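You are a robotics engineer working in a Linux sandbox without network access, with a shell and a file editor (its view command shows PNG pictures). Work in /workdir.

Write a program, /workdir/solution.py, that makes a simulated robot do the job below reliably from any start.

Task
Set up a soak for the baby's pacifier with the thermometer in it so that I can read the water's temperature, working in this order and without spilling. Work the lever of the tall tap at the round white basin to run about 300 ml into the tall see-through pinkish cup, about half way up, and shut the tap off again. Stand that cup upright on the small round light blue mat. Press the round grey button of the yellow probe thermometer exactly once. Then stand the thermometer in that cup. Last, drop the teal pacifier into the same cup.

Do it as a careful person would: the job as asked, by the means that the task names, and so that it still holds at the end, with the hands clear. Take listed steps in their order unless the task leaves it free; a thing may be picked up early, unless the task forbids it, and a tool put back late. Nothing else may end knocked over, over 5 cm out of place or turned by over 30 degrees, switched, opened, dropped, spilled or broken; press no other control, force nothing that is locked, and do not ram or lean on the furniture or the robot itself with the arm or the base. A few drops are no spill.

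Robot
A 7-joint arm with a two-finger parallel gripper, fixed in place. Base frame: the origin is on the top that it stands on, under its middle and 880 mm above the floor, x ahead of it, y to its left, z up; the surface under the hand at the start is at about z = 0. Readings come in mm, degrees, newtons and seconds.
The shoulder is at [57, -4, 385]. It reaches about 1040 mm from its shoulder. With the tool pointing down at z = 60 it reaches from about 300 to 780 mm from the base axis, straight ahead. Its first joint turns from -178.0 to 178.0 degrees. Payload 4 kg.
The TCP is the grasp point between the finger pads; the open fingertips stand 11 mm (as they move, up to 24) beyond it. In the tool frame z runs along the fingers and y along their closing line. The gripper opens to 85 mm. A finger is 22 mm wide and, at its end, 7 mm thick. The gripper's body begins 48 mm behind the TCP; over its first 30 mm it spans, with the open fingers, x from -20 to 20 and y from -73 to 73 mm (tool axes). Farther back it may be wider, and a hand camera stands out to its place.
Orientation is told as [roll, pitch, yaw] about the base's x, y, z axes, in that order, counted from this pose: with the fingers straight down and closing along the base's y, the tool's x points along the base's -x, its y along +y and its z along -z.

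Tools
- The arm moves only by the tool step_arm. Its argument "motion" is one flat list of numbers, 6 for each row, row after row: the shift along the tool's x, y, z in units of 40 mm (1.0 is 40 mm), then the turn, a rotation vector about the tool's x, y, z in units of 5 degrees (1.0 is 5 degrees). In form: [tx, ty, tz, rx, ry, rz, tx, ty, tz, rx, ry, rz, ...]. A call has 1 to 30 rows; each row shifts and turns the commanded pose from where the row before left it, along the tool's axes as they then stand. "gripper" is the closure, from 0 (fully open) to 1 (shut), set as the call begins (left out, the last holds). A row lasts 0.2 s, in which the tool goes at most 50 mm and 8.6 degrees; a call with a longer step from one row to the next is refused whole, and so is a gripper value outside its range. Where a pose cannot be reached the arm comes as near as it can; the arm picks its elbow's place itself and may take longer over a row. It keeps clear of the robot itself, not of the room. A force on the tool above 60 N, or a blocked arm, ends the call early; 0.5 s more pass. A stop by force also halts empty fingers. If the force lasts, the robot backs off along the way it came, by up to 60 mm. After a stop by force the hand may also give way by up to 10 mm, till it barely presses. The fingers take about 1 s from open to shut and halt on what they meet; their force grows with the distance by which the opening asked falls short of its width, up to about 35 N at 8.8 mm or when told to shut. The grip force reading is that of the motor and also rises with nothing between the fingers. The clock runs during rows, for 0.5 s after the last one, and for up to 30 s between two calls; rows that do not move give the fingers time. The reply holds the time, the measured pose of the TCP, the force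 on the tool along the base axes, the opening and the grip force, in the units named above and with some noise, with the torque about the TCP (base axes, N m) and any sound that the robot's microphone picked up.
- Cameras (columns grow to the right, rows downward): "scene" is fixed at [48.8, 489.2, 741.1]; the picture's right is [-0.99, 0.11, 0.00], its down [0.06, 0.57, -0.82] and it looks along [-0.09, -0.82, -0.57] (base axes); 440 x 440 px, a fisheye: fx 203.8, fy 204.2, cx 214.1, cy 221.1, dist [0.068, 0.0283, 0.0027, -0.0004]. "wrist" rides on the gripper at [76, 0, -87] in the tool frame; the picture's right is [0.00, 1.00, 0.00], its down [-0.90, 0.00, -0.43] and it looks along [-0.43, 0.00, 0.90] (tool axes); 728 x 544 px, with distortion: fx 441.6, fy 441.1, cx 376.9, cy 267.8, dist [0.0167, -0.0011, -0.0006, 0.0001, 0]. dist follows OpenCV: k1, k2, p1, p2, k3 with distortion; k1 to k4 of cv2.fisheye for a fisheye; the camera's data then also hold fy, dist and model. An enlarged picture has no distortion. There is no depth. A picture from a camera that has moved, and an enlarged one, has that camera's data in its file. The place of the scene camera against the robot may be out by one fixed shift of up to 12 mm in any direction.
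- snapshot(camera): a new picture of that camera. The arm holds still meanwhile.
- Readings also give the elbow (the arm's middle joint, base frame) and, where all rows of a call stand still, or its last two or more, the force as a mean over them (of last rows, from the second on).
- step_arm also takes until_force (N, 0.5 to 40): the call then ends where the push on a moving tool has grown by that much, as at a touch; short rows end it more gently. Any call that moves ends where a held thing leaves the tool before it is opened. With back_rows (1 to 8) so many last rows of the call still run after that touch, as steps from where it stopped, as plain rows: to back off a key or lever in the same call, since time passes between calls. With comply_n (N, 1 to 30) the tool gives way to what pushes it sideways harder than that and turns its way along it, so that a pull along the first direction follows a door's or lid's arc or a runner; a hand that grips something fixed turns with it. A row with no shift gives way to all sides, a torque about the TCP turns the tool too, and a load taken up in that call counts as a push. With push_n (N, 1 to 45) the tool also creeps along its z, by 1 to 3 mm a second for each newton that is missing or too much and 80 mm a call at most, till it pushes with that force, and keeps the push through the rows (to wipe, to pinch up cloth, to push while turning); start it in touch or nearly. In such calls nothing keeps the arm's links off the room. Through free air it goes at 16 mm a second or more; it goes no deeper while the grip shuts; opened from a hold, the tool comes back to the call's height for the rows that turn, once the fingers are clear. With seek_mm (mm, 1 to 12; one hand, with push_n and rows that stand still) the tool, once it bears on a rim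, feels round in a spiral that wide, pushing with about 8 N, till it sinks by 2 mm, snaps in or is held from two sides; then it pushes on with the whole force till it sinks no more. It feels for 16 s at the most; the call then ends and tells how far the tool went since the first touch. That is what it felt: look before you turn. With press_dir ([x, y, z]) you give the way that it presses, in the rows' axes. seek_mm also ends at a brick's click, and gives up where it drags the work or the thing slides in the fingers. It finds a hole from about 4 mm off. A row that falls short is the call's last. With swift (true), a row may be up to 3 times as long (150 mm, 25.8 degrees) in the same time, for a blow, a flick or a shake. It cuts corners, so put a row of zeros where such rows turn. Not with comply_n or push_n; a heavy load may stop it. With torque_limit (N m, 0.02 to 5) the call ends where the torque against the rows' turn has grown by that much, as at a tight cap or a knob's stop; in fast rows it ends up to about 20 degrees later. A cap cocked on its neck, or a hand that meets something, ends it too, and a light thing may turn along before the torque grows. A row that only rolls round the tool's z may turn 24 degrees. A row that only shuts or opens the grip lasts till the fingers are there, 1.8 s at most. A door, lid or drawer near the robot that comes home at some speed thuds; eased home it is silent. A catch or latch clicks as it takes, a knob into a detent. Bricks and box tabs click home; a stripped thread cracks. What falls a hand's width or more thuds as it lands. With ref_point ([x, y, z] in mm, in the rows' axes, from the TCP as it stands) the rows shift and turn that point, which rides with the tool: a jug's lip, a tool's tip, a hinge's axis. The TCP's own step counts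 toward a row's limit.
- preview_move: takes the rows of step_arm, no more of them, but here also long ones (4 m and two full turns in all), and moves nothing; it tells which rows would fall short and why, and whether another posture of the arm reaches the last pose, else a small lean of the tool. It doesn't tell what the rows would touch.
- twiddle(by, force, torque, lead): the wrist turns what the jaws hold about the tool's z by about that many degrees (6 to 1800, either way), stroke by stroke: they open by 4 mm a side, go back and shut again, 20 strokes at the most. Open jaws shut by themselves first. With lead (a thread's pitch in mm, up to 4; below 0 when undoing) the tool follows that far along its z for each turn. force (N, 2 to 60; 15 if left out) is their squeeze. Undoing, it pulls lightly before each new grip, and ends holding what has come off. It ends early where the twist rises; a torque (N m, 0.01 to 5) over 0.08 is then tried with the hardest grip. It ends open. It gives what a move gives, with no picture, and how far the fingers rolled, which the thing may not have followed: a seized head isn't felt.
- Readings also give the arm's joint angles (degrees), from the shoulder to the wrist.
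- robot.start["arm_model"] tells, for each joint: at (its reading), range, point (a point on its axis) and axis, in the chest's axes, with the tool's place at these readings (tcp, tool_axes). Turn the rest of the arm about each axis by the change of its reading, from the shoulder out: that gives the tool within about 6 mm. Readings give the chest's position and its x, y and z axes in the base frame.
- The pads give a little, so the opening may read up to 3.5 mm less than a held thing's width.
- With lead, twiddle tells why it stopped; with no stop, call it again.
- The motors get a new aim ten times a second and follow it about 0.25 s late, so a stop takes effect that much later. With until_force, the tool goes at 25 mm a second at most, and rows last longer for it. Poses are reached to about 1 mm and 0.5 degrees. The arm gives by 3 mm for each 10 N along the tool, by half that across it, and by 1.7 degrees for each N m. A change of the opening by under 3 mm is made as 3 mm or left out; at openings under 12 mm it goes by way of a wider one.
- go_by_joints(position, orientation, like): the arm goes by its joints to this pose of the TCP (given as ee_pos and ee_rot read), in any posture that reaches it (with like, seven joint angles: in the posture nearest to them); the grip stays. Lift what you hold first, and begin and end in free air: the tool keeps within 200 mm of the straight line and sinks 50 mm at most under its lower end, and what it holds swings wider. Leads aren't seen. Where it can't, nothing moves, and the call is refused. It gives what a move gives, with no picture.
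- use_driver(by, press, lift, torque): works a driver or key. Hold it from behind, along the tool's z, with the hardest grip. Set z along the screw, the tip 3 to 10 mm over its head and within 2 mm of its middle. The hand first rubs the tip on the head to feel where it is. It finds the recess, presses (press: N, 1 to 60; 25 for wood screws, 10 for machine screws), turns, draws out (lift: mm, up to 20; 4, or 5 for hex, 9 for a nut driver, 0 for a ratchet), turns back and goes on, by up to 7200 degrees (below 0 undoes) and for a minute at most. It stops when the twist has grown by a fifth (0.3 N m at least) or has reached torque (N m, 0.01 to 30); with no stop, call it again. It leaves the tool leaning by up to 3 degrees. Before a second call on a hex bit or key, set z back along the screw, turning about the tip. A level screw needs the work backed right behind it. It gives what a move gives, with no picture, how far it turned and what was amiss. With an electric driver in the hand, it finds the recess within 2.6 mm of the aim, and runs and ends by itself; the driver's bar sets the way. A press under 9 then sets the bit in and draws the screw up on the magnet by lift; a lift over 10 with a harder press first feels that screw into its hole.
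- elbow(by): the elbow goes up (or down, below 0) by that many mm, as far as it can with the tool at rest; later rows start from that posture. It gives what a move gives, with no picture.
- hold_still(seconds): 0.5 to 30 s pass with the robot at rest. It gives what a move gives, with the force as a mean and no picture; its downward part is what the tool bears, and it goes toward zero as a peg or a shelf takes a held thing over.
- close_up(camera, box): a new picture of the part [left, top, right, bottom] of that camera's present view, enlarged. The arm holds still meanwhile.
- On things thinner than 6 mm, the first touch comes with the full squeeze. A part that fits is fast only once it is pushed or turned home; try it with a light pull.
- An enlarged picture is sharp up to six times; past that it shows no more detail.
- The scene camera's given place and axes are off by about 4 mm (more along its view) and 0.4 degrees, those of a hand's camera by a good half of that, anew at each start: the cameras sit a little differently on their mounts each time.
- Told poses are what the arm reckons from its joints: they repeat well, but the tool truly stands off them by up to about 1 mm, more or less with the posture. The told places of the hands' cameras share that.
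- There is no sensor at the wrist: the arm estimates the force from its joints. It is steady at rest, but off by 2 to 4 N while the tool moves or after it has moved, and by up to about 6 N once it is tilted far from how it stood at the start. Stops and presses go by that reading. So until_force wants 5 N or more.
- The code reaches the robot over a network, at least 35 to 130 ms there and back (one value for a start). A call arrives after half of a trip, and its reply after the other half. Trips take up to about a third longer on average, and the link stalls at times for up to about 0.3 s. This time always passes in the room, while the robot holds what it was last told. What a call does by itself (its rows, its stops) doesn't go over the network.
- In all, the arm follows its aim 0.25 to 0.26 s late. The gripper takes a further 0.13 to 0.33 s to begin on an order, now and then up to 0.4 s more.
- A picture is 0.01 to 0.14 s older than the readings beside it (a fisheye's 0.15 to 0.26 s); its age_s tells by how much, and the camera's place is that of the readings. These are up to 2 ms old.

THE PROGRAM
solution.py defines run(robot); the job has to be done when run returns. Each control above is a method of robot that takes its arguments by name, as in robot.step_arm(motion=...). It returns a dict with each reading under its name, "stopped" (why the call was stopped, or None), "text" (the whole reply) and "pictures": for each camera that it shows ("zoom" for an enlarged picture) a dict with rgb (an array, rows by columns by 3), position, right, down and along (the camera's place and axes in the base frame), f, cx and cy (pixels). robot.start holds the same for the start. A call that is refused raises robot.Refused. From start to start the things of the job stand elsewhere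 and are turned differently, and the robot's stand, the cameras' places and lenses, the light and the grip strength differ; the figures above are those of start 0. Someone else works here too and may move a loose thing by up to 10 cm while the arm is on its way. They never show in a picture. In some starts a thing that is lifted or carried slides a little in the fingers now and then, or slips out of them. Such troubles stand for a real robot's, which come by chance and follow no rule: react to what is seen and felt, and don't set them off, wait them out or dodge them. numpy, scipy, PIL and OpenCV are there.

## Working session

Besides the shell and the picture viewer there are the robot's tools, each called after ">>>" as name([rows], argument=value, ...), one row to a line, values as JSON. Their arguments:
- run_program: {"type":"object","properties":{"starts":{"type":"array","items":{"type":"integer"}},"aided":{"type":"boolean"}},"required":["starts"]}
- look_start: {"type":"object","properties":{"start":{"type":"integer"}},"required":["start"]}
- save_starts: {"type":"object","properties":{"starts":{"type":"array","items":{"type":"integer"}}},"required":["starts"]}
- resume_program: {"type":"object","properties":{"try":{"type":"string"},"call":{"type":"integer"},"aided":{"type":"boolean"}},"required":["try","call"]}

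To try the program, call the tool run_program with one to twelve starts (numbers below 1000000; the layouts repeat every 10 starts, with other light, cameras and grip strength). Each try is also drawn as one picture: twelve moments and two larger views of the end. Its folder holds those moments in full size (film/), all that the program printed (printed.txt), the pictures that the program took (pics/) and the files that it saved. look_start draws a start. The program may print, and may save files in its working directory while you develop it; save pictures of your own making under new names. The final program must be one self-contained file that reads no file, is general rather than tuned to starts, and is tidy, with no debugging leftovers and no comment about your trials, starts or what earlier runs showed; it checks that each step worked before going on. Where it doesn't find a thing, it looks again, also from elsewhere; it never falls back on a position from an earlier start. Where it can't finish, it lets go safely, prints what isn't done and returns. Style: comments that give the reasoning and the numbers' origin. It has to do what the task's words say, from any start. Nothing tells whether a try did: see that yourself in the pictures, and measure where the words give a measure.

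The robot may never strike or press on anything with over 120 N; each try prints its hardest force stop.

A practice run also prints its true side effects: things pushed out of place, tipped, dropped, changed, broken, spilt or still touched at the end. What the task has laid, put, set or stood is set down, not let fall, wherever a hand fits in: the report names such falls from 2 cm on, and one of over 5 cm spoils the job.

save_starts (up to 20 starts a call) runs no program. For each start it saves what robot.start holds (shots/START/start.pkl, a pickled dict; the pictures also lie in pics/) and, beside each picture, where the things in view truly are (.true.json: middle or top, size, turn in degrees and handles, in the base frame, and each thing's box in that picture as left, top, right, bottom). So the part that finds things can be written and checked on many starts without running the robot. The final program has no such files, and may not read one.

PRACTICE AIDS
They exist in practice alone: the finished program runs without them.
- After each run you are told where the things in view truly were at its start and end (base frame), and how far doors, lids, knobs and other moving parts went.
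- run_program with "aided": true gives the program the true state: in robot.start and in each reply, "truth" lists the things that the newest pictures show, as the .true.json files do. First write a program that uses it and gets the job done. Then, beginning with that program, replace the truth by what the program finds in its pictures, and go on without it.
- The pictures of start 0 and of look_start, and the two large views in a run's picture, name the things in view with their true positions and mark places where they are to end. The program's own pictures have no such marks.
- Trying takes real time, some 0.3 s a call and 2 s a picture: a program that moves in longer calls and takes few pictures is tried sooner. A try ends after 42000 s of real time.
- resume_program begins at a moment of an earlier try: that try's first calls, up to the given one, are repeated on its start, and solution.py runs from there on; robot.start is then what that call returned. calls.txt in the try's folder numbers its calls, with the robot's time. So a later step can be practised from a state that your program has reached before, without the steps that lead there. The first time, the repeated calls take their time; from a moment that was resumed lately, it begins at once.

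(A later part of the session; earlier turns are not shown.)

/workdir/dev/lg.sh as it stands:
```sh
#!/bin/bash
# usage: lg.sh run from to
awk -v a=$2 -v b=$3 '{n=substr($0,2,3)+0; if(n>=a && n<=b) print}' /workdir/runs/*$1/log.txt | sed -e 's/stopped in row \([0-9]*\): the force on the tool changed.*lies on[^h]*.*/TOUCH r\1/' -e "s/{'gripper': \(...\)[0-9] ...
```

>>> run_program(starts=[160,161,162,163,164,165,166,167,168,169])

```text
start 160: the program ran to its end; ended at 362 s after 212 calls; force stops 0; side effects: none; picture: runs/039_start160/film.png
truly, at the start (base frame, mm): measuring cup middle [739.0, 50.0, 68.0], turned -90.0 degrees; drip mat middle [627.0, -34.0, 2.0], turned -73.0 degrees; probe thermometer start button middle [333.0, -18.0, 16.0], slid to -0.0 (shut 0.0, open 2.0); probe thermometer middle [274.0, -62.0, 7.0], turned -143.0 degrees; pacifier middle [681.0, -233.0, 17.0], turned 180.0 degrees; lens solution bottle middle [237.0, -514.0, 546.0], turned -162.0 degrees; worn toothbrush head middle [210.0, -312.0, 186.0], turned 180.0 degrees; toothpaste tube middle [358.0, -549.0, 558.0], turned 174.0 degrees; toothpaste tube middle [457.0, -514.0, 558.0], turned -171.0 degrees; face wash tube middle [116.0, -514.0, 558.0], turned 168.0 degrees; ultrasonic cleaner lid middle [400.0, -414.0, 106.0], turned to -0.0 degrees (shut 0.0, open 105.0); face wash tube middle [112.0, -587.0, 558.0], turned -167.0 degrees; toothbrush charger plug middle [240.0, -626.0, 210.0], turned 180.0 degrees; ultrasonic cleaner plug middle [360.0, -626.0, 210.0], turned 180.0 degrees; electric toothbrush middle [210.0, -315.0, 83.0], turned 180.0 degrees; ultrasonic cleaner start button middle [340.0, -332.0, 53.0], slid to -0.0 (shut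 0.0, open 3.0)
truly, at the end (base frame, mm): measuring cup middle [623.0, -36.0, 72.0], turned -87.0 degrees; drip mat middle [627.0, -34.0, 2.0], turned -73.0 degrees; probe thermometer start button middle [652.0, -54.0, 154.0], slid to -0.0 (shut 0.0, open 2.0); probe thermometer middle [631.0, -42.0, 85.0], turned 149.0 degrees; pacifier middle [606.0, -22.0, 70.0], turned 151.0 degrees; gold bangle middle [520.0, -225.0, 9.0], turned -180.0 degrees; jewelry dish middle [480.0, -225.0, 7.0], turned -180.0 degrees; battery middle [540.0, -310.0, 25.0], turned -180.0 degrees; rechargeable battery middle [580.0, -330.0, 25.0], turned -180.0 degrees; dental retainer middle [343.0, -228.0, 5.0], turned -160.0 degrees; automatic soap dispenser middle [615.0, -369.0, 85.0], turned -180.0 degrees; ultrasonic cleaner lid middle [400.0, -414.0, 106.0], turned to -0.0 degrees (shut 0.0, open 105.0); worn toothbrush head middle [210.0, -312.0, 186.0], turned 180.0 degrees; ultrasonic cleaner middle [400.0, -400.0, 50.0], turned -180.0 degrees
truly, parts that move: probe thermometer start button slides from 0 (shut) to 2 (open) mm: -0 at the start, -0 to -0 on the way, -0 at the end; ultrasonic cleaner lid turns from 0 (shut) to 105 (open) degrees: -0 at the start, -0 to -0 on the way, -0 at the end; ultrasonic cleaner start button slides from 0 (shut) to 3 (open) mm: -0 at the start, -0 to -0 on the way, -0 at the end; toothpaste tube lid turns from 0 (shut) to 150 (open) degrees: -0 at the start, -0 to -0 on the way, -0 at the end; toothpaste tube lid turns from 0 (shut) to 150 (open) degrees: -0 at the start, -0 to -0 on the way, -0 at the end; makeup mirror glass turns from 0 (shut) to 180 (open) degrees: 0 at the start, 0 to 0 on the way, 0 at the end; face wash tube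 lid turns from 0 (shut) to 150 (open) degrees: -0 at the start, -0 to -0 on the way, -0 at the end; battery cover turns from 0 (shut) to 120 (open) degrees: -0 at the start, -0 to -0 on the way, -0 at the end
The cup holds about 298 ml.
All done.

start 161: the program ran to its end; ended at 462 s after 257 calls; force stops 0; side effects: none; picture: runs/039_start161/film.png
truly, at the start (base frame, mm): measuring cup middle [641.0, 59.0, 68.0], turned 63.0 degrees; drip mat middle [533.0, -153.0, 2.0], turned -123.0 degrees; probe thermometer start button middle [425.0, 86.0, 16.0], slid to -0.0 (shut 0.0, open 2.0); probe thermometer middle [441.0, 15.0, 7.0], turned -77.0 degrees; pacifier middle [555.0, -60.0, 17.0], turned 70.0 degrees
truly, at the end (base frame, mm): measuring cup middle [534.0, -156.0, 72.0], turned 67.0 degrees; drip mat middle [533.0, -153.0, 2.0], turned -123.0 degrees; probe thermometer start button middle [552.0, -186.0, 163.0], slid to -0.0 (shut 0.0, open 2.0); probe thermometer middle [547.0, -176.0, 90.0], turned 121.0 degrees; pacifier middle [515.0, -147.0, 60.0], turned -64.0 degrees; battery cover middle [515.0, -418.0, 162.0], turned to -0.0 degrees (shut 0.0, open 120.0); gold bangle middle [420.0, -225.0, 9.0], turned 180.0 degrees; battery middle [440.0, -310.0, 25.0], turned 180.0 degrees; jewelry dish middle [380.0, -225.0, 7.0], turned 180.0 degrees; automatic soap dispenser middle [515.0, -369.0, 85.0], turned 180.0 degrees; rechargeable battery middle [480.0, -330.0, 25.0], turned 180.0 degrees; silver brooch middle [340.0, -250.0, 11.0], turned 180.0 degrees; ultrasonic cleaner lid middle [300.0, -414.0, 106.0], turned to -0.0 degrees (shut 0.0, open 105.0); dental retainer middle [243.0, -228.0, 5.0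], turned -160.0 degrees; ultrasonic cleaner middle [300.0, -400.0, 50.0], turned 180.0 degrees; worn toothbrush head middle [110.0, -313.0, 186.0], turned 180.0 degrees
truly, parts that move: probe thermometer start button slides from 0 (shut) to 2 (open) mm: -0 at the start, -0 to -0 on the way, -0 at the end; toothpaste tube lid turns from 0 (shut) to 150 (open) degrees: -0 at the start, -0 to -0 on the way, -0 at the end; toothpaste tube lid turns from 0 (shut) to 150 (open) degrees: -0 at the start, -0 to -0 on the way, -0 at the end; battery cover turns from 0 (shut) to 120 (open) degrees: -0 at the start, -0 to -0 on the way, -0 at the end; ultrasonic cleaner lid turns from 0 (shut) to 105 (open) degrees: -0 at the start, -0 to -0 on the way, -0 at the end; counter tap turns from 0 (shut) to 45 (open) degrees: 0 at the start, 0 to 13.2 on the way, 0 at the end; ultrasonic cleaner start button slides from 0 (shut) to 3 (open) mm: -0 at the start, -0 to -0 on the way, -0 at the end; toothpaste tube lid turns from 0 (shut) to 150 (open) degrees: -0 at the start, -0 to -0 on the way, -0 at the end
Trying to run 300 ml into the cup: the arm did not get to [ 815. -249.  191.] (stopped in row 10: the held thing left the tool; the commanded pose is now the measured one).
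The cup holds about 300 ml.
All done.

start 162: the program ran to its end; ended at 340 s after 182 calls; force stops 0; side effects: none; picture: runs/039_start162/film.png
truly, at the start (base frame, mm): measuring cup middle [548.0, -447.0, 68.0], turned -134.0 degrees; drip mat middle [325.0, -572.0, 2.0], turned 3.0 degrees; probe thermometer start button middle [222.0, -217.0, 16.0], slid to -0.0 (shut 0.0, open 2.0); probe thermometer middle [273.0, -269.0, 7.0], turned -46.0 degrees; pacifier middle [401.0, -471.0, 17.0], turned -112.0 degrees
truly, at the end (base frame, mm): measuring cup middle [323.0, -572.0, 72.0], turned -145.0 degrees; drip mat middle [325.0, -572.0, 2.0], turned 3.0 degrees; probe thermometer start button middle [340.0, -601.0, 163.0], slid to -0.0 (shut 0.0, open 2.0); probe thermometer middle [334.0, -592.0, 90.0], turned 121.0 degrees; pacifier middle [310.0, -567.0, 60.0], turned -150.0 degrees; battery cover middle [140.0, -730.0, 162.0], turned to -0.0 degrees (shut 0.0, open 120.0); battery middle [163.0, -601.0, 25.0], turned 135.0 degrees; gold bangle middle [209.0, -527.0, 9.0], turned 135.0 degrees; automatic soap dispenser middle [174.0, -696.0, 85.0], turned 135.0 degrees; rechargeable battery middle [177.0, -643.0, 25.0], turned 135.0 degrees; jewelry dish middle [180.0, -498.0, 7.0], turned 135.0 degrees; silver brooch middle [134.0, -488.0, 11.0], turned 135.0 degrees; ultrasonic cleaner lid middle [-10.0, -576.0, 106.0], turned to -0.0 degrees (shut 0.0, open 105.0); ultrasonic cleaner start button middle [6.0, -475.0, 53.0], slid to -0.0 (shut 0.0, open 3.0); ultrasonic cleaner middle [0.0, -566.0, 50.0], turned 135.0 degrees; dental retainer middle [81.0, -403.0, 5.0], turned 155.0 degrees
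truly, parts that move: probe thermometer start button slides from 0 (shut) to 2 (open) mm: -0 at the start, -0 to -0 on the way, -0 at the end; battery cover turns from 0 (shut) to 120 (open) degrees: -0 at the start, -0 to -0 on the way, -0 at the end; toothpaste tube lid turns from 0 (shut) to 150 (open) degrees: -0 at the start, -0 to -0 on the way, -0 at the end; counter tap turns from 0 (shut) to 45 (open) degrees: 0 at the start, 0 to 13.4 on the way, 0 at the end; toothpaste tube lid turns from 0 (shut) to 150 (open) degrees: -0 at the start, -0 to -0 on the way, -0 at the end; toothpaste tube lid turns from 0 (shut) to 150 (open) degrees: -0 at the start, -0 to -0 on the way, -0 at the end; toothpaste tube lid turns from 0 (shut) to 150 (open) degrees: -0 at the start, -0 to -0 on the way, -0 at the end; ultrasonic cleaner lid turns from 0 (shut) to 105 (open) degrees: -0 at the start, -0 to -0 on the way, -0 at the end
The cup holds about 296 ml.
All done.

start 163: the program ran to its end; ended at 346 s after 196 calls; force stops 0; side effects: none; picture: runs/039_start163/film.png
truly, at the start (base frame, mm): measuring cup middle [445.0, 513.0, 68.0], turned 59.0 degrees; drip mat middle [524.0, 367.0, 2.0], turned 84.0 degrees; probe thermometer start button middle [330.0, 250.0, 16.0], slid to -0.0 (shut 0.0, open 2.0); probe thermometer middle [262.0, 224.0, 7.0], turned -158.0 degrees; pacifier middle [758.0, 72.0, 17.0], turned -97.0 degrees; worn toothbrush head middle [334.0, -108.0, 186.0], turned -135.0 degrees; toothbrush charger plug middle [577.0, -308.0, 210.0], turned -135.0 degrees; ultrasonic cleaner plug middle [662.0, -223.0, 210.0], turned -135.0 degrees; ultrasonic cleaner lid middle [540.0, -45.0, 106.0], turned to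 -0.0 degrees (shut 0.0, open 105.0); electric toothbrush start button middle [325.0, -98.0, 100.0], slid to -0.0 (shut 0.0, open 2.0); water flosser plug middle [492.0, -393.0, 210.0], turned -135.0 degrees; battery charger plug middle [761.0, -124.0, 210.0], turned -135.0 degrees; electric toothbrush middle [336.0, -109.0, 83.0], turned -135.0 degrees; ultrasonic cleaner start button middle [440.0, -30.0, 53.0], slid to -0.0 (shut 0.0, open 3.0); ultrasonic cleaner middle [531.0, -35.0, 50.0], turned -135.0 degrees; battery cover middle [695.0, 105.0, 162.0], turned to -0.0 degrees (shut 0.0, open 120.0)
truly, at the end (base frame, mm): measuring cup middle [523.0, 373.0, 72.0], turned 36.0 degrees; drip mat middle [524.0, 367.0, 2.0], turned 84.0 degrees; probe thermometer start button middle [548.0, 392.0, 154.0], slid to -0.0 (shut 0.0, open 2.0); probe thermometer middle [528.0, 378.0, 84.0], turned -145.0 degrees; pacifier middle [518.0, 346.0, 67.0], turned 22.0 degrees; battery cover middle [695.0, 105.0, 162.0], turned to -0.0 degrees (shut 0.0, open 120.0); gold bangle middle [491.0, 173.0, 9.0], turned -135.0 degrees; battery middle [566.0, 128.0, 25.0], turned -135.0 degrees; jewelry dish middle [463.0, 145.0, 7.0], turned -135.0 degrees; rechargeable battery middle [608.0, 142.0, 25.0], turned -135.0 degrees; automatic soap dispenser middle [660.0, 139.0, 85.0], turned -135.0 degrees; silver brooch middle [453.0, 99.0, 11.0], turned -135.0 degrees; ultrasonic cleaner lid middle [540.0, -45.0, 106.0], turned to -0.0 degrees (shut 0.0, open 105.0); dental retainer middle [368.0, 46.0, 5.0], turned -115.0 degrees; ultrasonic cleaner start button middle [440.0, -30.0, 53.0], slid to -0.0 (shut 0.0, open 3.0); ultrasonic cleaner middle [531.0, -35.0, 50.0], turned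 -135.0 degrees
truly, parts that move: probe thermometer start button slides from 0 (shut) to 2 (open) mm: -0 at the start, -0 to -0 on the way, -0 at the end; ultrasonic cleaner lid turns from 0 (shut) to 105 (open) degrees: -0 at the start, -0 to -0 on the way, -0 at the end; electric toothbrush start button slides from 0 (shut) to 2 (open) mm: -0 at the start, -0 to -0 on the way, -0 at the end; ultrasonic cleaner start button slides from 0 (shut) to 3 (open) mm: -0 at the start, -0 to -0 on the way, -0 at the end; battery cover turns from 0 (shut) to 120 (open) degrees: -0 at the start, -0 to -0 on the way, -0 at the end; toothpaste tube lid turns from 0 (shut) to 150 (open) degrees: -0 at the start, -0 to -0 on the way, -0 at the end; toothpaste tube lid turns from 0 (shut) to 150 (open) degrees: -0 at the start, -0 to -0 on the way, -0 at the end; toothpaste tube lid turns from 0 (shut) to 150 (open) degrees: -0 at the start, -0 to -0 on the way, -0 at the end
The cup holds about 301 ml.
All done.

start 164: the program ran to its end; ended at 360 s after 208 calls; force stops 0; side effects: none; picture: runs/039_start164/film.png
truly, at the start (base frame, mm): measuring cup middle [814.0, 48.0, 68.0], turned -161.0 degrees; drip mat middle [516.0, 42.0, 2.0], turned 167.0 degrees; probe thermometer start button middle [373.0, 13.0, 16.0], slid to -0.0 (shut 0.0, open 2.0); probe thermometer middle [377.0, -60.0, 7.0], turned -87.0 degrees; pacifier middle [754.0, -435.0, 17.0], turned -55.0 degrees; worn toothbrush head middle [210.0, -313.0, 186.0], turned 180.0 degrees; lens solution bottle middle [237.0, -514.0, 546.0], turned -162.0 degrees; toothpaste tube middle [358.0, -549.0, 558.0], turned 174.0 degrees; ultrasonic cleaner lid middle [400.0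, -414.0, 106.0], turned to -0.0 degrees (shut 0.0, open 105.0); ultrasonic cleaner start button middle [340.0, -332.0, 53.0], slid to -0.0 (shut 0.0, open 3.0); battery cover middle [615.0, -418.0, 162.0], turned to -0.0 degrees (shut 0.0, open 120.0); lens solution bottle lid middle [237.0, -514.0, 616.0], turned to -0.0 degrees (shut 0.0, open 150.0); electric toothbrush middle [210.0, -315.0, 83.0], turned 180.0 degrees; silver brooch middle [440.0, -250.0, 11.0], turned 180.0 degrees; dental retainer middle [343.0, -228.0, 5.0], turned -160.0 degrees; jewelry dish middle [480.0, -225.0, 7.0], turned 180.0 degrees
truly, at the end (base frame, mm): measuring cup middle [512.0, 42.0, 72.0], turned -178.0 degrees; drip mat middle [516.0, 42.0, 2.0], turned 167.0 degrees; probe thermometer start button middle [530.0, 70.0, 153.0], slid to -0.0 (shut 0.0, open 2.0); probe thermometer middle [515.0, 50.0, 84.0], turned -125.0 degrees; pacifier middle [506.0, 14.0, 66.0], turned 24.0 degrees; jewelry dish middle [480.0, -225.0, 7.0], turned 180.0 degrees; gold bangle middle [520.0, -225.0, 9.0], turned 180.0 degrees; silver brooch middle [440.0, -250.0, 11.0], turned 180.0 degrees; dental retainer middle [343.0, -228.0, 5.0], turned -160.0 degrees; worn toothbrush head middle [210.0, -313.0, 186.0], turned 180.0 degrees; ultrasonic cleaner start button middle [340.0, -332.0, 53.0], slid to -0.0 (shut 0.0, open 3.0); battery middle [540.0, -310.0, 25.0], turned 180.0 degrees; retainer tablet middle [300.0, -285.0, 5.0], turned -90.0 degrees; rechargeable battery middle [580.0, -330.0, 25.0], turned 180.0 degrees; ultrasonic cleaner lid middle [400.0, -414.0, 106.0], turned to -0.0 degrees (shut 0.0, open 105.0); electric toothbrush middle [210.0, -315.0, 83.0], turned 180.0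 degrees
truly, parts that move: probe thermometer start button slides from 0 (shut) to 2 (open) mm: -0 at the start, -0 to -0 on the way, -0 at the end; ultrasonic cleaner lid turns from 0 (shut) to 105 (open) degrees: -0 at the start, -0 to -0 on the way, -0 at the end; ultrasonic cleaner start button slides from 0 (shut) to 3 (open) mm: -0 at the start, -0 to -0 on the way, -0 at the end; battery cover turns from 0 (shut) to 120 (open) degrees: -0 at the start, -0 to -0 on the way, -0 at the end; lens solution bottle lid turns from 0 (shut) to 150 (open) degrees: -0 at the start, -0 to -0 on the way, -0 at the end; counter tap turns from 0 (shut) to 45 (open) degrees: 0 at the start, 0 to 13 on the way, 0 at the end; electric toothbrush start button slides from 0 (shut) to 2 (open) mm: -0 at the start, -0 to -0 on the way, -0 at the end; nail care drawer slides from 0 (shut) to 380 (open) mm: 0 at the start, 0 to 0 on the way, 0 at the end
The cup holds about 290 ml.
All done.

start 165: the program ran to its end; ended at 315 s after 179 calls; force stops 0; side effects: none; picture: runs/039_start165/film.png
truly, at the start (base frame, mm): measuring cup middle [354.0, 432.0, 68.0], turned 168.0 degrees; drip mat middle [600.0, 307.0, 2.0], turned 151.0 degrees; probe thermometer start button middle [284.0, 195.0, 16.0], slid to -0.0 (shut 0.0, open 2.0); probe thermometer middle [224.0, 154.0, 7.0], turned -146.0 degrees; pacifier middle [449.0, 289.0, 17.0], turned -72.0 degrees
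truly, at the end (base frame, mm): measuring cup middle [597.0, 303.0, 72.0], turned 157.0 degrees; drip mat middle [600.0, 307.0, 2.0], turned 151.0 degrees; probe thermometer start button middle [627.0, 320.0, 163.0], slid to -0.0 (shut 0.0, open 2.0); probe thermometer middle [617.0, 316.0, 90.0], turned -153.0 degrees; pacifier middle [593.0, 279.0, 61.0], turned -52.0 degrees; battery cover middle [730.0, 140.0, 162.0], turned to -0.0 degrees (shut 0.0, open 120.0); automatic soap dispenser middle [696.0, 174.0, 85.0], turned -135.0 degrees; battery middle [601.0, 163.0, 25.0], turned -135.0 degrees; rechargeable battery middle [643.0, 177.0, 25.0], turned -135.0 degrees; gold bangle middle [527.0, 209.0, 9.0], turned -135.0 degrees; ultrasonic cleaner lid middle [576.0, -10.0, 106.0], turned to -0.0 degrees (shut 0.0, open 105.0); jewelry dish middle [498.0, 181.0, 7.0], turned -135.0 degrees; silver brooch middle [488.0, 135.0, 11.0], turned -135.0 degrees; ultrasonic cleaner start button middle [475.0, 6.0, 53.0], slid to -0.0 (shut 0.0, open 3.0); ultrasonic cleaner middle [566.0, 0.0, 50.0], turned -135.0 degrees; toothpaste tube lid middle [686.0, -39.0, 483.0], turned to -0.0 degrees (shut 0.0, open 150.0)
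truly, parts that move: probe thermometer start button slides from 0 (shut) to 2 (open) mm: -0 at the start, -0 to -0 on the way, -0 at the end; toothpaste tube lid turns from 0 (shut) to 150 (open) degrees: -0 at the start, -0 to -0 on the way, -0 at the end; lens solution bottle lid turns from 0 (shut) to 150 (open) degrees: -0 at the start, -0 to -0 on the way, -0 at the end; lens solution bottle lid turns from 0 (shut) to 150 (open) degrees: -0 at the start, -0 to -0 on the way, -0 at the end; battery cover turns from 0 (shut) to 120 (open) degrees: -0 at the start, -0 to -0 on the way, -0 at the end; lens solution bottle lid turns from 0 (shut) to 150 (open) degrees: -0 at the start, -0 to -0 on the way, -0 at the end; counter tap turns from 0 (shut) to 45 (open) degrees: 0 at the start, 0 to 13.2 on the way, 0 at the end; ultrasonic cleaner lid turns from 0 (shut) to 105 (open) degrees: -0 at the start, -0 to -0 on the way, -0 at the end
The cup holds about 304 ml.
All done.

start 166: the program ran to its end; ended at 350 s after 188 calls; force stops 0; side effects: none; picture: runs/039_start166/film.png
truly, at the start (base frame, mm): measuring cup middle [682.0, 56.0, 68.0], turned 118.0 degrees; drip mat middle [498.0, -72.0, 2.0], turned -133.0 degrees; probe thermometer start button middle [335.0, 106.0, 16.0], slid to -0.0 (shut 0.0, open 2.0); probe thermometer middle [370.0, 42.0, 7.0], turned -62.0 degrees; pacifier middle [617.0, -94.0, 17.0], turned -12.0 degrees
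truly, at the end (base frame, mm): measuring cup middle [503.0, -70.0, 72.0], turned 88.0 degrees; drip mat middle [498.0, -72.0, 2.0], turned -133.0 degrees; probe thermometer start button middle [521.0, -97.0, 163.0], slid to -0.0 (shut 0.0, open 2.0); probe thermometer middle [515.0, -88.0, 90.0], turned 126.0 degrees; pacifier middle [492.0, -72.0, 58.0], turned -25.0 degrees; gold bangle middle [420.0, -225.0, 9.0], turned 180.0 degrees; jewelry dish middle [380.0, -225.0, 7.0], turned 180.0 degrees; silver brooch middle [340.0, -250.0, 11.0], turned 180.0 degrees; battery middle [440.0, -310.0, 25.0], turned 180.0 degrees; rechargeable battery middle [480.0, -330.0, 25.0], turned 180.0 degrees; dental retainer middle [243.0, -228.0, 5.0], turned -160.0 degrees; automatic soap dispenser middle [515.0, -369.0, 85.0], turned 180.0 degrees; ultrasonic cleaner start button middle [240.0, -332.0, 53.0], slid to -0.0 (shut 0.0, open 3.0); ultrasonic cleaner lid middle [300.0, -414.0, 106.0], turned to -0.0 degrees (shut 0.0, open 105.0); retainer tablet middle [200.0, -285.0, 5.0], turned -90.0 degrees; ultrasonic cleaner middle [300.0, -400.0, 50.0], turned 180.0 degrees
truly, parts that move: probe thermometer start button slides from 0 (shut) to 2 (open) mm: -0 at the start, -0 to -0 on the way, -0 at the end; toothpaste tube lid turns from 0 (shut) to 150 (open) degrees: -0 at the start, -0 to -0 on the way, -0 at the end; toothpaste tube lid turns from 0 (shut) to 150 (open) degrees: -0 at the start, -0 to -0 on the way, -0 at the end; toothpaste tube lid turns from 0 (shut) to 150 (open) degrees: -0 at the start, -0 to -0 on the way, -0 at the end; battery cover turns from 0 (shut) to 120 (open) degrees: -0 at the start, -0 to -0 on the way, -0 at the end; ultrasonic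 cleaner lid turns from 0 (shut) to 105 (open) degrees: -0 at the start, -0 to -0 on the way, -0 at the end; counter tap turns from 0 (shut) to 45 (open) degrees: 0 at the start, 0 to 13 on the way, 0 at the end; ultrasonic cleaner start button slides from 0 (shut) to 3 (open) mm: -0 at the start, -0 to -0 on the way, -0 at the end
The cup holds about 292 ml.
All done.

start 167: the program ran to its end; ended at 362 s after 206 calls; force stops 0; side effects: none; picture: runs/039_start167/film.png
truly, at the start (base frame, mm): measuring cup middle [468.0, 552.0, 68.0], turned 60.0 degrees; drip mat middle [604.0, 341.0, 2.0], turned -65.0 degrees; probe thermometer start button middle [386.0, 228.0, 16.0], slid to -0.0 (shut 0.0, open 2.0); probe thermometer middle [325.0, 189.0, 7.0], turned -148.0 degrees; pacifier middle [770.0, 241.0, 17.0], turned 19.0 degrees
truly, at the end (base frame, mm): measuring cup middle [591.0, 341.0, 72.0], turned 58.0 degrees; drip mat middle [604.0, 341.0, 2.0], turned -65.0 degrees; probe thermometer start button middle [618.0, 361.0, 154.0], slid to -0.0 (shut 0.0, open 2.0); probe thermometer middle [598.0, 347.0, 84.0], turned -144.0 degrees; pacifier middle [569.0, 327.0, 70.0], turned -8.0 degrees; battery cover middle [730.0, 140.0, 162.0], turned to -0.0 degrees (shut 0.0, open 120.0); automatic soap dispenser middle [696.0, 174.0, 85.0], turned -135.0 degrees; battery middle [601.0, 163.0, 25.0], turned -135.0 degrees; gold bangle middle [527.0, 209.0, 9.0], turned -135.0 degrees; rechargeable battery middle [643.0, 177.0, 25.0], turned -135.0 degrees; jewelry dish middle [499.0, 180.0, 7.0], turned -135.0 degrees; silver brooch middle [488.0, 134.0, 11.0], turned -135.0 degrees; ultrasonic cleaner lid middle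 [576.0, -10.0, 106.0], turned to -0.0 degrees (shut 0.0, open 105.0); ultrasonic cleaner start button middle [475.0, 6.0, 53.0], slid to -0.0 (shut 0.0, open 3.0); ultrasonic cleaner middle [566.0, 0.0, 50.0], turned -135.0 degrees; dental retainer middle [403.0, 81.0, 5.0], turned -115.0 degrees
truly, parts that move: probe thermometer start button slides from 0 (shut) to 2 (open) mm: -0 at the start, -0 to -0 on the way, -0 at the end; battery cover turns from 0 (shut) to 120 (open) degrees: -0 at the start, -0 to -0 on the way, -0 at the end; counter tap turns from 0 (shut) to 45 (open) degrees: 0 at the start, 0 to 12.9 on the way, 0 at the end; ultrasonic cleaner lid turns from 0 (shut) to 105 (open) degrees: -0 at the start, -0 to -0 on the way, -0 at the end; ultrasonic cleaner start button slides from 0 (shut) to 3 (open) mm: -0 at the start, -0 to -0 on the way, -0 at the end; electric toothbrush start button slides from 0 (shut) to 2 (open) mm: -0 at the start, -0 to -0 on the way, -0 at the end; tweezers leg turns from 0 (shut) to 6 (open) degrees: -0 at the start, -0 to -0 on the way, -0 at the end
The cup holds about 306 ml.
All done.

start 168: the program ran to its end; ended at 351 s after 197 calls; force stops 0; side effects: none; picture: runs/039_start168/film.png
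truly, at the start (base frame, mm): measuring cup middle [531.0, 66.0, 68.0], turned -88.0 degrees; drip mat middle [705.0, -4.0, 2.0], turned 99.0 degrees; probe thermometer start button middle [294.0, -36.0, 16.0], slid to -0.0 (shut 0.0, open 2.0); probe thermometer middle [361.0, -66.0, 7.0], turned -25.0 degrees; pacifier middle [557.0, -193.0, 17.0], turned 139.0 degrees
truly, at the end (base frame, mm): measuring cup middle [694.0, -6.0, 72.0], turned -87.0 degrees; drip mat middle [705.0, -4.0, 2.0], turned 99.0 degrees; probe thermometer start button middle [728.0, -4.0, 153.0], slid to -0.0 (shut 0.0, open 2.0); probe thermometer middle [702.0, -5.0, 84.0], turned -177.0 degrees; pacifier middle [668.0, 2.0, 74.0], turned -172.0 degrees; gold bangle middle [420.0, -225.0, 9.0], turned 180.0 degrees; battery cover middle [515.0, -418.0, 162.0], turned to -0.0 degrees (shut 0.0, open 120.0); rechargeable battery middle [480.0, -330.0, 25.0], turned 180.0 degrees; battery middle [440.0, -310.0, 25.0], turned 180.0 degrees; automatic soap dispenser middle [515.0, -369.0, 85.0], turned 180.0 degrees; jewelry dish middle [380.0, -225.0, 7.0], turned 180.0 degrees; silver brooch middle [340.0, -250.0, 11.0], turned 180.0 degrees
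truly, parts that move: probe thermometer start button slides from 0 (shut) to 2 (open) mm: -0 at the start, -0 to -0 on the way, -0 at the end; battery cover turns from 0 (shut) to 120 (open) degrees: -0 at the start, -0 to -0 on the way, -0 at the end; counter tap turns from 0 (shut) to 45 (open) degrees: 0 at the start, 0 to 13.3 on the way, 0 at the end; ultrasonic cleaner lid turns from 0 (shut) to 105 (open) degrees: -0 at the start, -0 to -0 on the way, -0 at the end; ultrasonic cleaner start button slides from 0 (shut) to 3 (open) mm: -0 at the start, -0 to -0 on the way, -0 at the end; electric toothbrush start button slides from 0 (shut) to 2 (open) mm: -0 at the start, -0 to -0 on the way, -0 at the end; tweezers leg turns from 0 (shut) to 6 (open) degrees: -0 at the start, -0 to -0 on the way, -0 at the end
The cup holds about 296 ml.
All done.

start 169: the program ran to its end; ended at 359 s after 201 calls; force stops 0; side effects: none; picture: runs/039_start169/film.png
truly, at the start (base frame, mm): measuring cup middle [702.0, 64.0, 68.0], turned 26.0 degrees; drip mat middle [665.0, -208.0, 2.0], turned -107.0 degrees; probe thermometer start button middle [347.0, 57.0, 16.0], slid to -0.0 (shut 0.0, open 2.0); probe thermometer middle [329.0, -14.0, 7.0], turned -104.0 degrees; pacifier middle [703.0, -453.0, 17.0], turned -27.0 degrees; lens solution bottle middle [237.0, -514.0, 546.0], turned -162.0 degrees; toothpaste tube lid middle [457.0, -513.0, 483.0], turned to -0.0 degrees (shut 0.0, open 150.0); worn toothbrush head middle [210.0, -313.0, 186.0], turned 180.0 degrees; toothpaste tube middle [358.0, -549.0, 558.0], turned 174.0 degrees; toothpaste tube middle [457.0, -514.0, 558.0], turned -171.0 degrees; toothpaste tube middle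 [456.0, -589.0, 558.0], turned 169.0 degrees; face wash tube lid middle [111.0, -587.0, 483.0], turned to -0.0 degrees (shut 0.0, open 150.0); ultrasonic cleaner lid middle [400.0, -414.0, 106.0], turned to -0.0 degrees (shut 0.0, open 105.0); electric toothbrush start button middle [210.0, -299.0, 100.0], slid to -0.0 (shut 0.0, open 2.0); face wash tube middle [112.0, -587.0, 558.0], turned -167.0 degrees; ultrasonic cleaner plug middle [360.0, -626.0, 210.0], turned 180.0 degrees
truly, at the end (base frame, mm): measuring cup middle [651.0, -208.0, 72.0], turned 15.0 degrees; drip mat middle [665.0, -208.0, 2.0], turned -107.0 degrees; probe thermometer start button middle [682.0, -217.0, 164.0], slid to -0.0 (shut 0.0, open 2.0); probe thermometer middle [674.0, -215.0, 91.0], turned 163.0 degrees; pacifier middle [637.0, -213.0, 60.0], turned -9.0 degrees; battery cover middle [615.0, -418.0, 162.0], turned to -0.0 degrees (shut 0.0, open 120.0); automatic soap dispenser middle [615.0, -369.0, 85.0], turned 180.0 degrees; battery middle [540.0, -310.0, 25.0], turned 180.0 degrees; rechargeable battery middle [580.0, -330.0, 25.0], turned 180.0 degrees; gold bangle middle [520.0, -225.0, 9.0], turned 180.0 degrees; jewelry dish middle [480.0, -225.0, 7.0], turned 180.0 degrees; ultrasonic cleaner lid middle [400.0, -414.0, 106.0], turned to -0.0 degrees (shut 0.0, open 105.0); silver brooch middle [440.0, -250.0, 11.0], turned 180.0 degrees; ultrasonic cleaner start button middle [340.0, -332.0, 53.0], slid to -0.0 (shut 0.0, open 3.0); ultrasonic cleaner middle [400.0, -400.0, 50.0], turned 180.0 degrees; dental retainer middle [343.0, -228.0, 5.0], turned -160.0 degrees
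truly, parts that move: probe thermometer start button slides from 0 (shut) to 2 (open) mm: -0 at the start, -0 to -0 on the way, -0 at the end; toothpaste tube lid turns from 0 (shut) to 150 (open) degrees: -0 at the start, -0 to -0 on the way, -0 at the end; face wash tube lid turns from 0 (shut) to 150 (open) degrees: -0 at the start, -0 to -0 on the way, -0 at the end; ultrasonic cleaner lid turns from 0 (shut) to 105 (open) degrees: -0 at the start, -0 to -0 on the way, -0 at the end; electric toothbrush start button slides from 0 (shut) to 2 (open) mm: -0 at the start, -0 to -0 on the way, -0 at the end; toothpaste tube lid turns from 0 (shut) to 150 (open) degrees: -0 at the start, -0 to -0 on the way, -0 at the end; toothpaste tube lid turns from 0 (shut) to 150 (open) degrees: -0 at the start, -0 to -0 on the way, -0 at the end; battery cover turns from 0 (shut) to 120 (open) degrees: -0 at the start, -0 to -0 on the way, -0 at the end
The cup holds about 296 ml.
All done.
```

```bash
cd /workdir; for r in 167 168 169; do echo == $r; grep -E "fit_basin" runs/039_start$r/log.txt | tail -1; n=$(grep -m1 "> stand_cup" runs/039_start$r/log.txt | cut -c2-4); m=$(grep -m1 "> press_button" runs/039_start$r/log.txt | cut -c2-4); dev/lg.sh 039_start$r $n $m | cut -c1-140 | grep -E "find_mat|find_cup|step.*(until|g1.0)|off_mat [0-9]|> carry"; done; for r in runs/039*; do echo -n "${r:14} "; grep water_level $r/log.txt | sed 's/.*water_level//' | tr '\n' ' '; grep -E "find_cup.* 12\. *\]" $r/log.txt | head -1 | sed 's/.*find_cup//' | tr '\n' ' '; grep -c REFUSED $r/log.txt; done; grep -l "reach FAILED\|EXCEPTION" runs/039*/log.txt
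```

```text
== 167
[  7   12.5] < fit_basin (Basin([798.4 472.8], 45.5), 0.76) 
[ 85 154.0] < find_cup S([843.5 430.8 12. ], 0.83, 0.0) 
[ 87 157.1] < find_mat S([602.4 341.2 4. ], 0.80, 0.0) 
[ 89 160.2] < find_cup S([843.9 430.1 12. ], 0.83, 0.0) 
[ 92 169.4] step 12 {'until_force': 10} p [822.9 467.8 209.8] w 38.4 F [-0.2 -3.9 2.3] 
[ 93 169.4] < find_cup S([844.1 430.6 12. ], 0.58, 0.0) 
[ 95 174.0] step 16 {'until_force': 8} p [822.5 469. 134.9] w 38.4 F [ 0.8 -3. 1.6] 
[ 96 175.8] step 2 g1.0 p [823.1 468.4 136.7] w 12.5 F [-0.5 -2.1 5. ] 
[ 97 177.1] > carry_cup ([602.4 341.2 4. ])
[ 99 189.1] step 25 {'until_force': 8} p [542.4 353.1 151.4] w 7.7 F [-0.4 -0.7 -2. ] 
[100 191.2] step 8 {'until_force': 6.0} p [556.2 360.5 152.3] w 7.7 F [-1.4 -1.9 -1.7] 
[101 193.3] step 12 {'until_force': 6} p [554.9 360.6 135.9] w 7.7 F [-1.8 -1.6 -0.2] TOUCH r8
[102 194.5] step 7 {'until_force': 6} p [554.6 360.5 135.9] w 7.7 F [ 0. -1.5 -0.6] TOUCH r3
[107 201.5] < find_cup S([593.2 342.2 4. ], 0.69, 0.0) 
[107 201.5] < find_mat_under S([602.2 341.2 4. ], 0.79, 0.0) 
[107 201.5] < off_mat 7.98 
== 168
[  7   17.0] < fit_basin (Basin([ 794.6 -226.3], 0.3), 0.76) 
[ 95 175.1] < find_cup S([ 790.7 -284.9 12. ], 0.81, 0.0) 
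[ 97 179.0] < find_mat S([699.3 -4.1 4. ], 0.89, 0.0) 
[ 99 183.0] < find_cup S([ 790.1 -284.6 12. ], 0.77, 0.0) 
[103 189.6] < find_cup S([ 794.1 -284.6 12. ], 0.62, 0.0) 
[105 194.1] step 15 {'until_force': 8} p [ 806.3 -242.9 134.1] w 38.5 F [-0.9 -0.8 0.4] 
[106 195.9] step 2 g1.0 p [ 806.7 -243.8 136.5] w 9.9 F [-0.6 -1.4 3.5] 
[107 197.2] > carry_cup ([699.3 -4.1 4. ])
[109 209.6] step 25 {'until_force': 8} p [683.8 50.2 153.5] w 9.9 F [ 0.7 0.4 -1.1] 
[110 211.5] step 7 {'until_force': 6.0} p [688.6 37.9 152.1] w 9.9 F [-0.6 -0.4 -1.5] 
[111 214.0] step 12 {'until_force': 6} p [689.5 37.9 129.3] w 9.9 F [-0.6 -0.4 -0.3] TOUCH r10
[116 220.7] < find_cup S([692. -5.5 4. ], 0.67, 0.0) 
[116 220.7] < find_mat_under S([698.8 -3.8 4. ], 0.81, 0.0) 
[116 220.7] < off_mat 7.01 
== 169
[  7   11.1] < fit_basin (Basin([ 898.8 -228.2], -0.0), 0.80) 
[ 86 160.2] < find_cup S([ 899.3 -288.9 12. ], 0.84, 0.0) 
[ 88 163.5] < find_mat S([ 663.6 -207.4 4. ], 0.83, 0.0) 
[ 90 166.8] < find_cup S([ 899.3 -289.1 12. ], 0.84, 0.0) 
[ 93 176.1] step 12 {'until_force': 10} p [ 910.7 -247.6 209.3] w 37.7 F [-0.4 -0.3 0. ] 
[ 94 176.1] < find_cup S([ 901.2 -288.8 12. ], 0.60, 0.0) 
[ 96 180.8] step 16 {'until_force': 8} p [ 912.3 -246.2 135.5] w 37.7 F [ 0.5 -0.9 1.3] 
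[ 97 182.6] step 2 g1.0 p [ 912.6 -247. 137.8] w 10.8 F [ 0.8 -2. 3.8] 
[ 98 184.0] > carry_cup ([ 663.6 -207.4 4. ])
[100 196.1] step 25 {'until_force': 8} p [ 641.3 -164.5 150.6] w 10.4 F [ 1. -1.1 -3.1] 
[101 198.1] step 7 {'until_force': 6.0} p [ 655.1 -165.3 152.9] w 10.4 F [ 0.7 -1.2 -4.2] 
[102 200.7] step 12 {'until_force': 6} p [ 654.9 -166. 130.2] w 10.4 F [-0.8 -1.4 -2.3] TOUCH r10
[103 201.8] step 5 {'until_force': 6} p [ 655.2 -165.9 130.2] w 10.4 F [-1. -1.4 -1.9] TOUCH r3
[108 208.6] < find_cup S([ 652.5 -209.8 4. ], 0.74, 0.0) 
[108 208.6] < find_mat_under S([ 662.3 -207.2 4. ], 0.65, 0.0) 
[108 208.6] < off_mat 7.89 
160  (3.35, 0.20)   (32.08, 0.84)   (68.35, 0.93)   S([ 904.  -293.3   12. ], 0.83, 0.0)  0
161  (2.37, 0.15)   (33.45, 0.83)   (68.59, 0.92)   S([ 808.8 -291.9   12. ], 0.78, 0.0)  1
162  (4.69, 0.21)   (36.32, 0.82)   (68.00, 0.90)   S([ 438.9 -849.1   12. ], 0.79, 0.0)  2
163  (2.77, 0.22)   (34.00, 0.88)   (68.87, 0.94)   S([808.7 394.4  12. ], 0.87, 0.0)  0
164  (4.28, 0.17)   (33.42, 0.78)   (66.78, 0.86)   S([ 909.  -293.6   12. ], 0.73, 0.0)  3
165  (3.10, 0.20)   (32.99, 0.84)   (69.45, 0.93)   S([854.4 435.4  12. ], 0.83, 0.0)  0
166  (3.95, 0.20)   (33.65, 0.77)   (67.22, 0.88)   S([ 798.  -290.8   12. ], 0.84, 0.0)  0
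167  (3.68, 0.17)   (32.32, 0.82)   (69.78, 0.91)   S([843.5 430.7  12. ], 0.82, 0.0)  0
168  (76.18, 0.16)   (34.00, 0.71)   (68.00, 0.78)   S([ 790.4 -284.9   12. ], 0.79, 0.0)  0
169  (3.08, 0.17)   (34.00, 0.84)   (68.00, 0.91)   S([ 899.4 -288.9   12. ], 0.83, 0.0)  0
```

```bash
cd /workdir; ls; wc -l src/*.py; grep -n "ON_MAT\|beside(" src/*.py
```

```text
__pycache__
dev
m_scene0.png
m_scene1.png
m_wrist0.png
m_wrist1.png
mk.sh
pics
runs
shots
solution.py
src
start0
t1.py
  177 src/a_base.py
  440 src/b_arm.py
  113 src/c_view.py
  384 src/d_find.py
  181 src/e_grips.py
  571 src/f_job.py
 1866 total
src/a_base.py:154:    def beside(self, foot, gap):
src/f_job.py:20:ON_MAT, STILL_ON_MAT = 8.0, 14.0    # the mat is 10 wider than the cup's foot; a look may be 5 off
src/f_job.py:279:        stand, near = basin.beside(goal, 2), basin.beside(goal, 16)
src/f_job.py:306:        self.way_out = [up, (up[0] + self.room.basin.beside(foot, 16) - foot, up[1])]
src/f_job.py:335:        return min(level_distance(cup, mat), 2 + level_distance(cup, self.room.basin.beside(mat, 0)))
src/f_job.py:349:        if self.off_mat() > STILL_ON_MAT:
src/f_job.py:440:        self.cup_on_mat(ON_MAT)
src/f_job.py:516:            self.cup_on_mat(STILL_ON_MAT)
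src/f_job.py:543:            self.cup_on_mat(STILL_ON_MAT)
```

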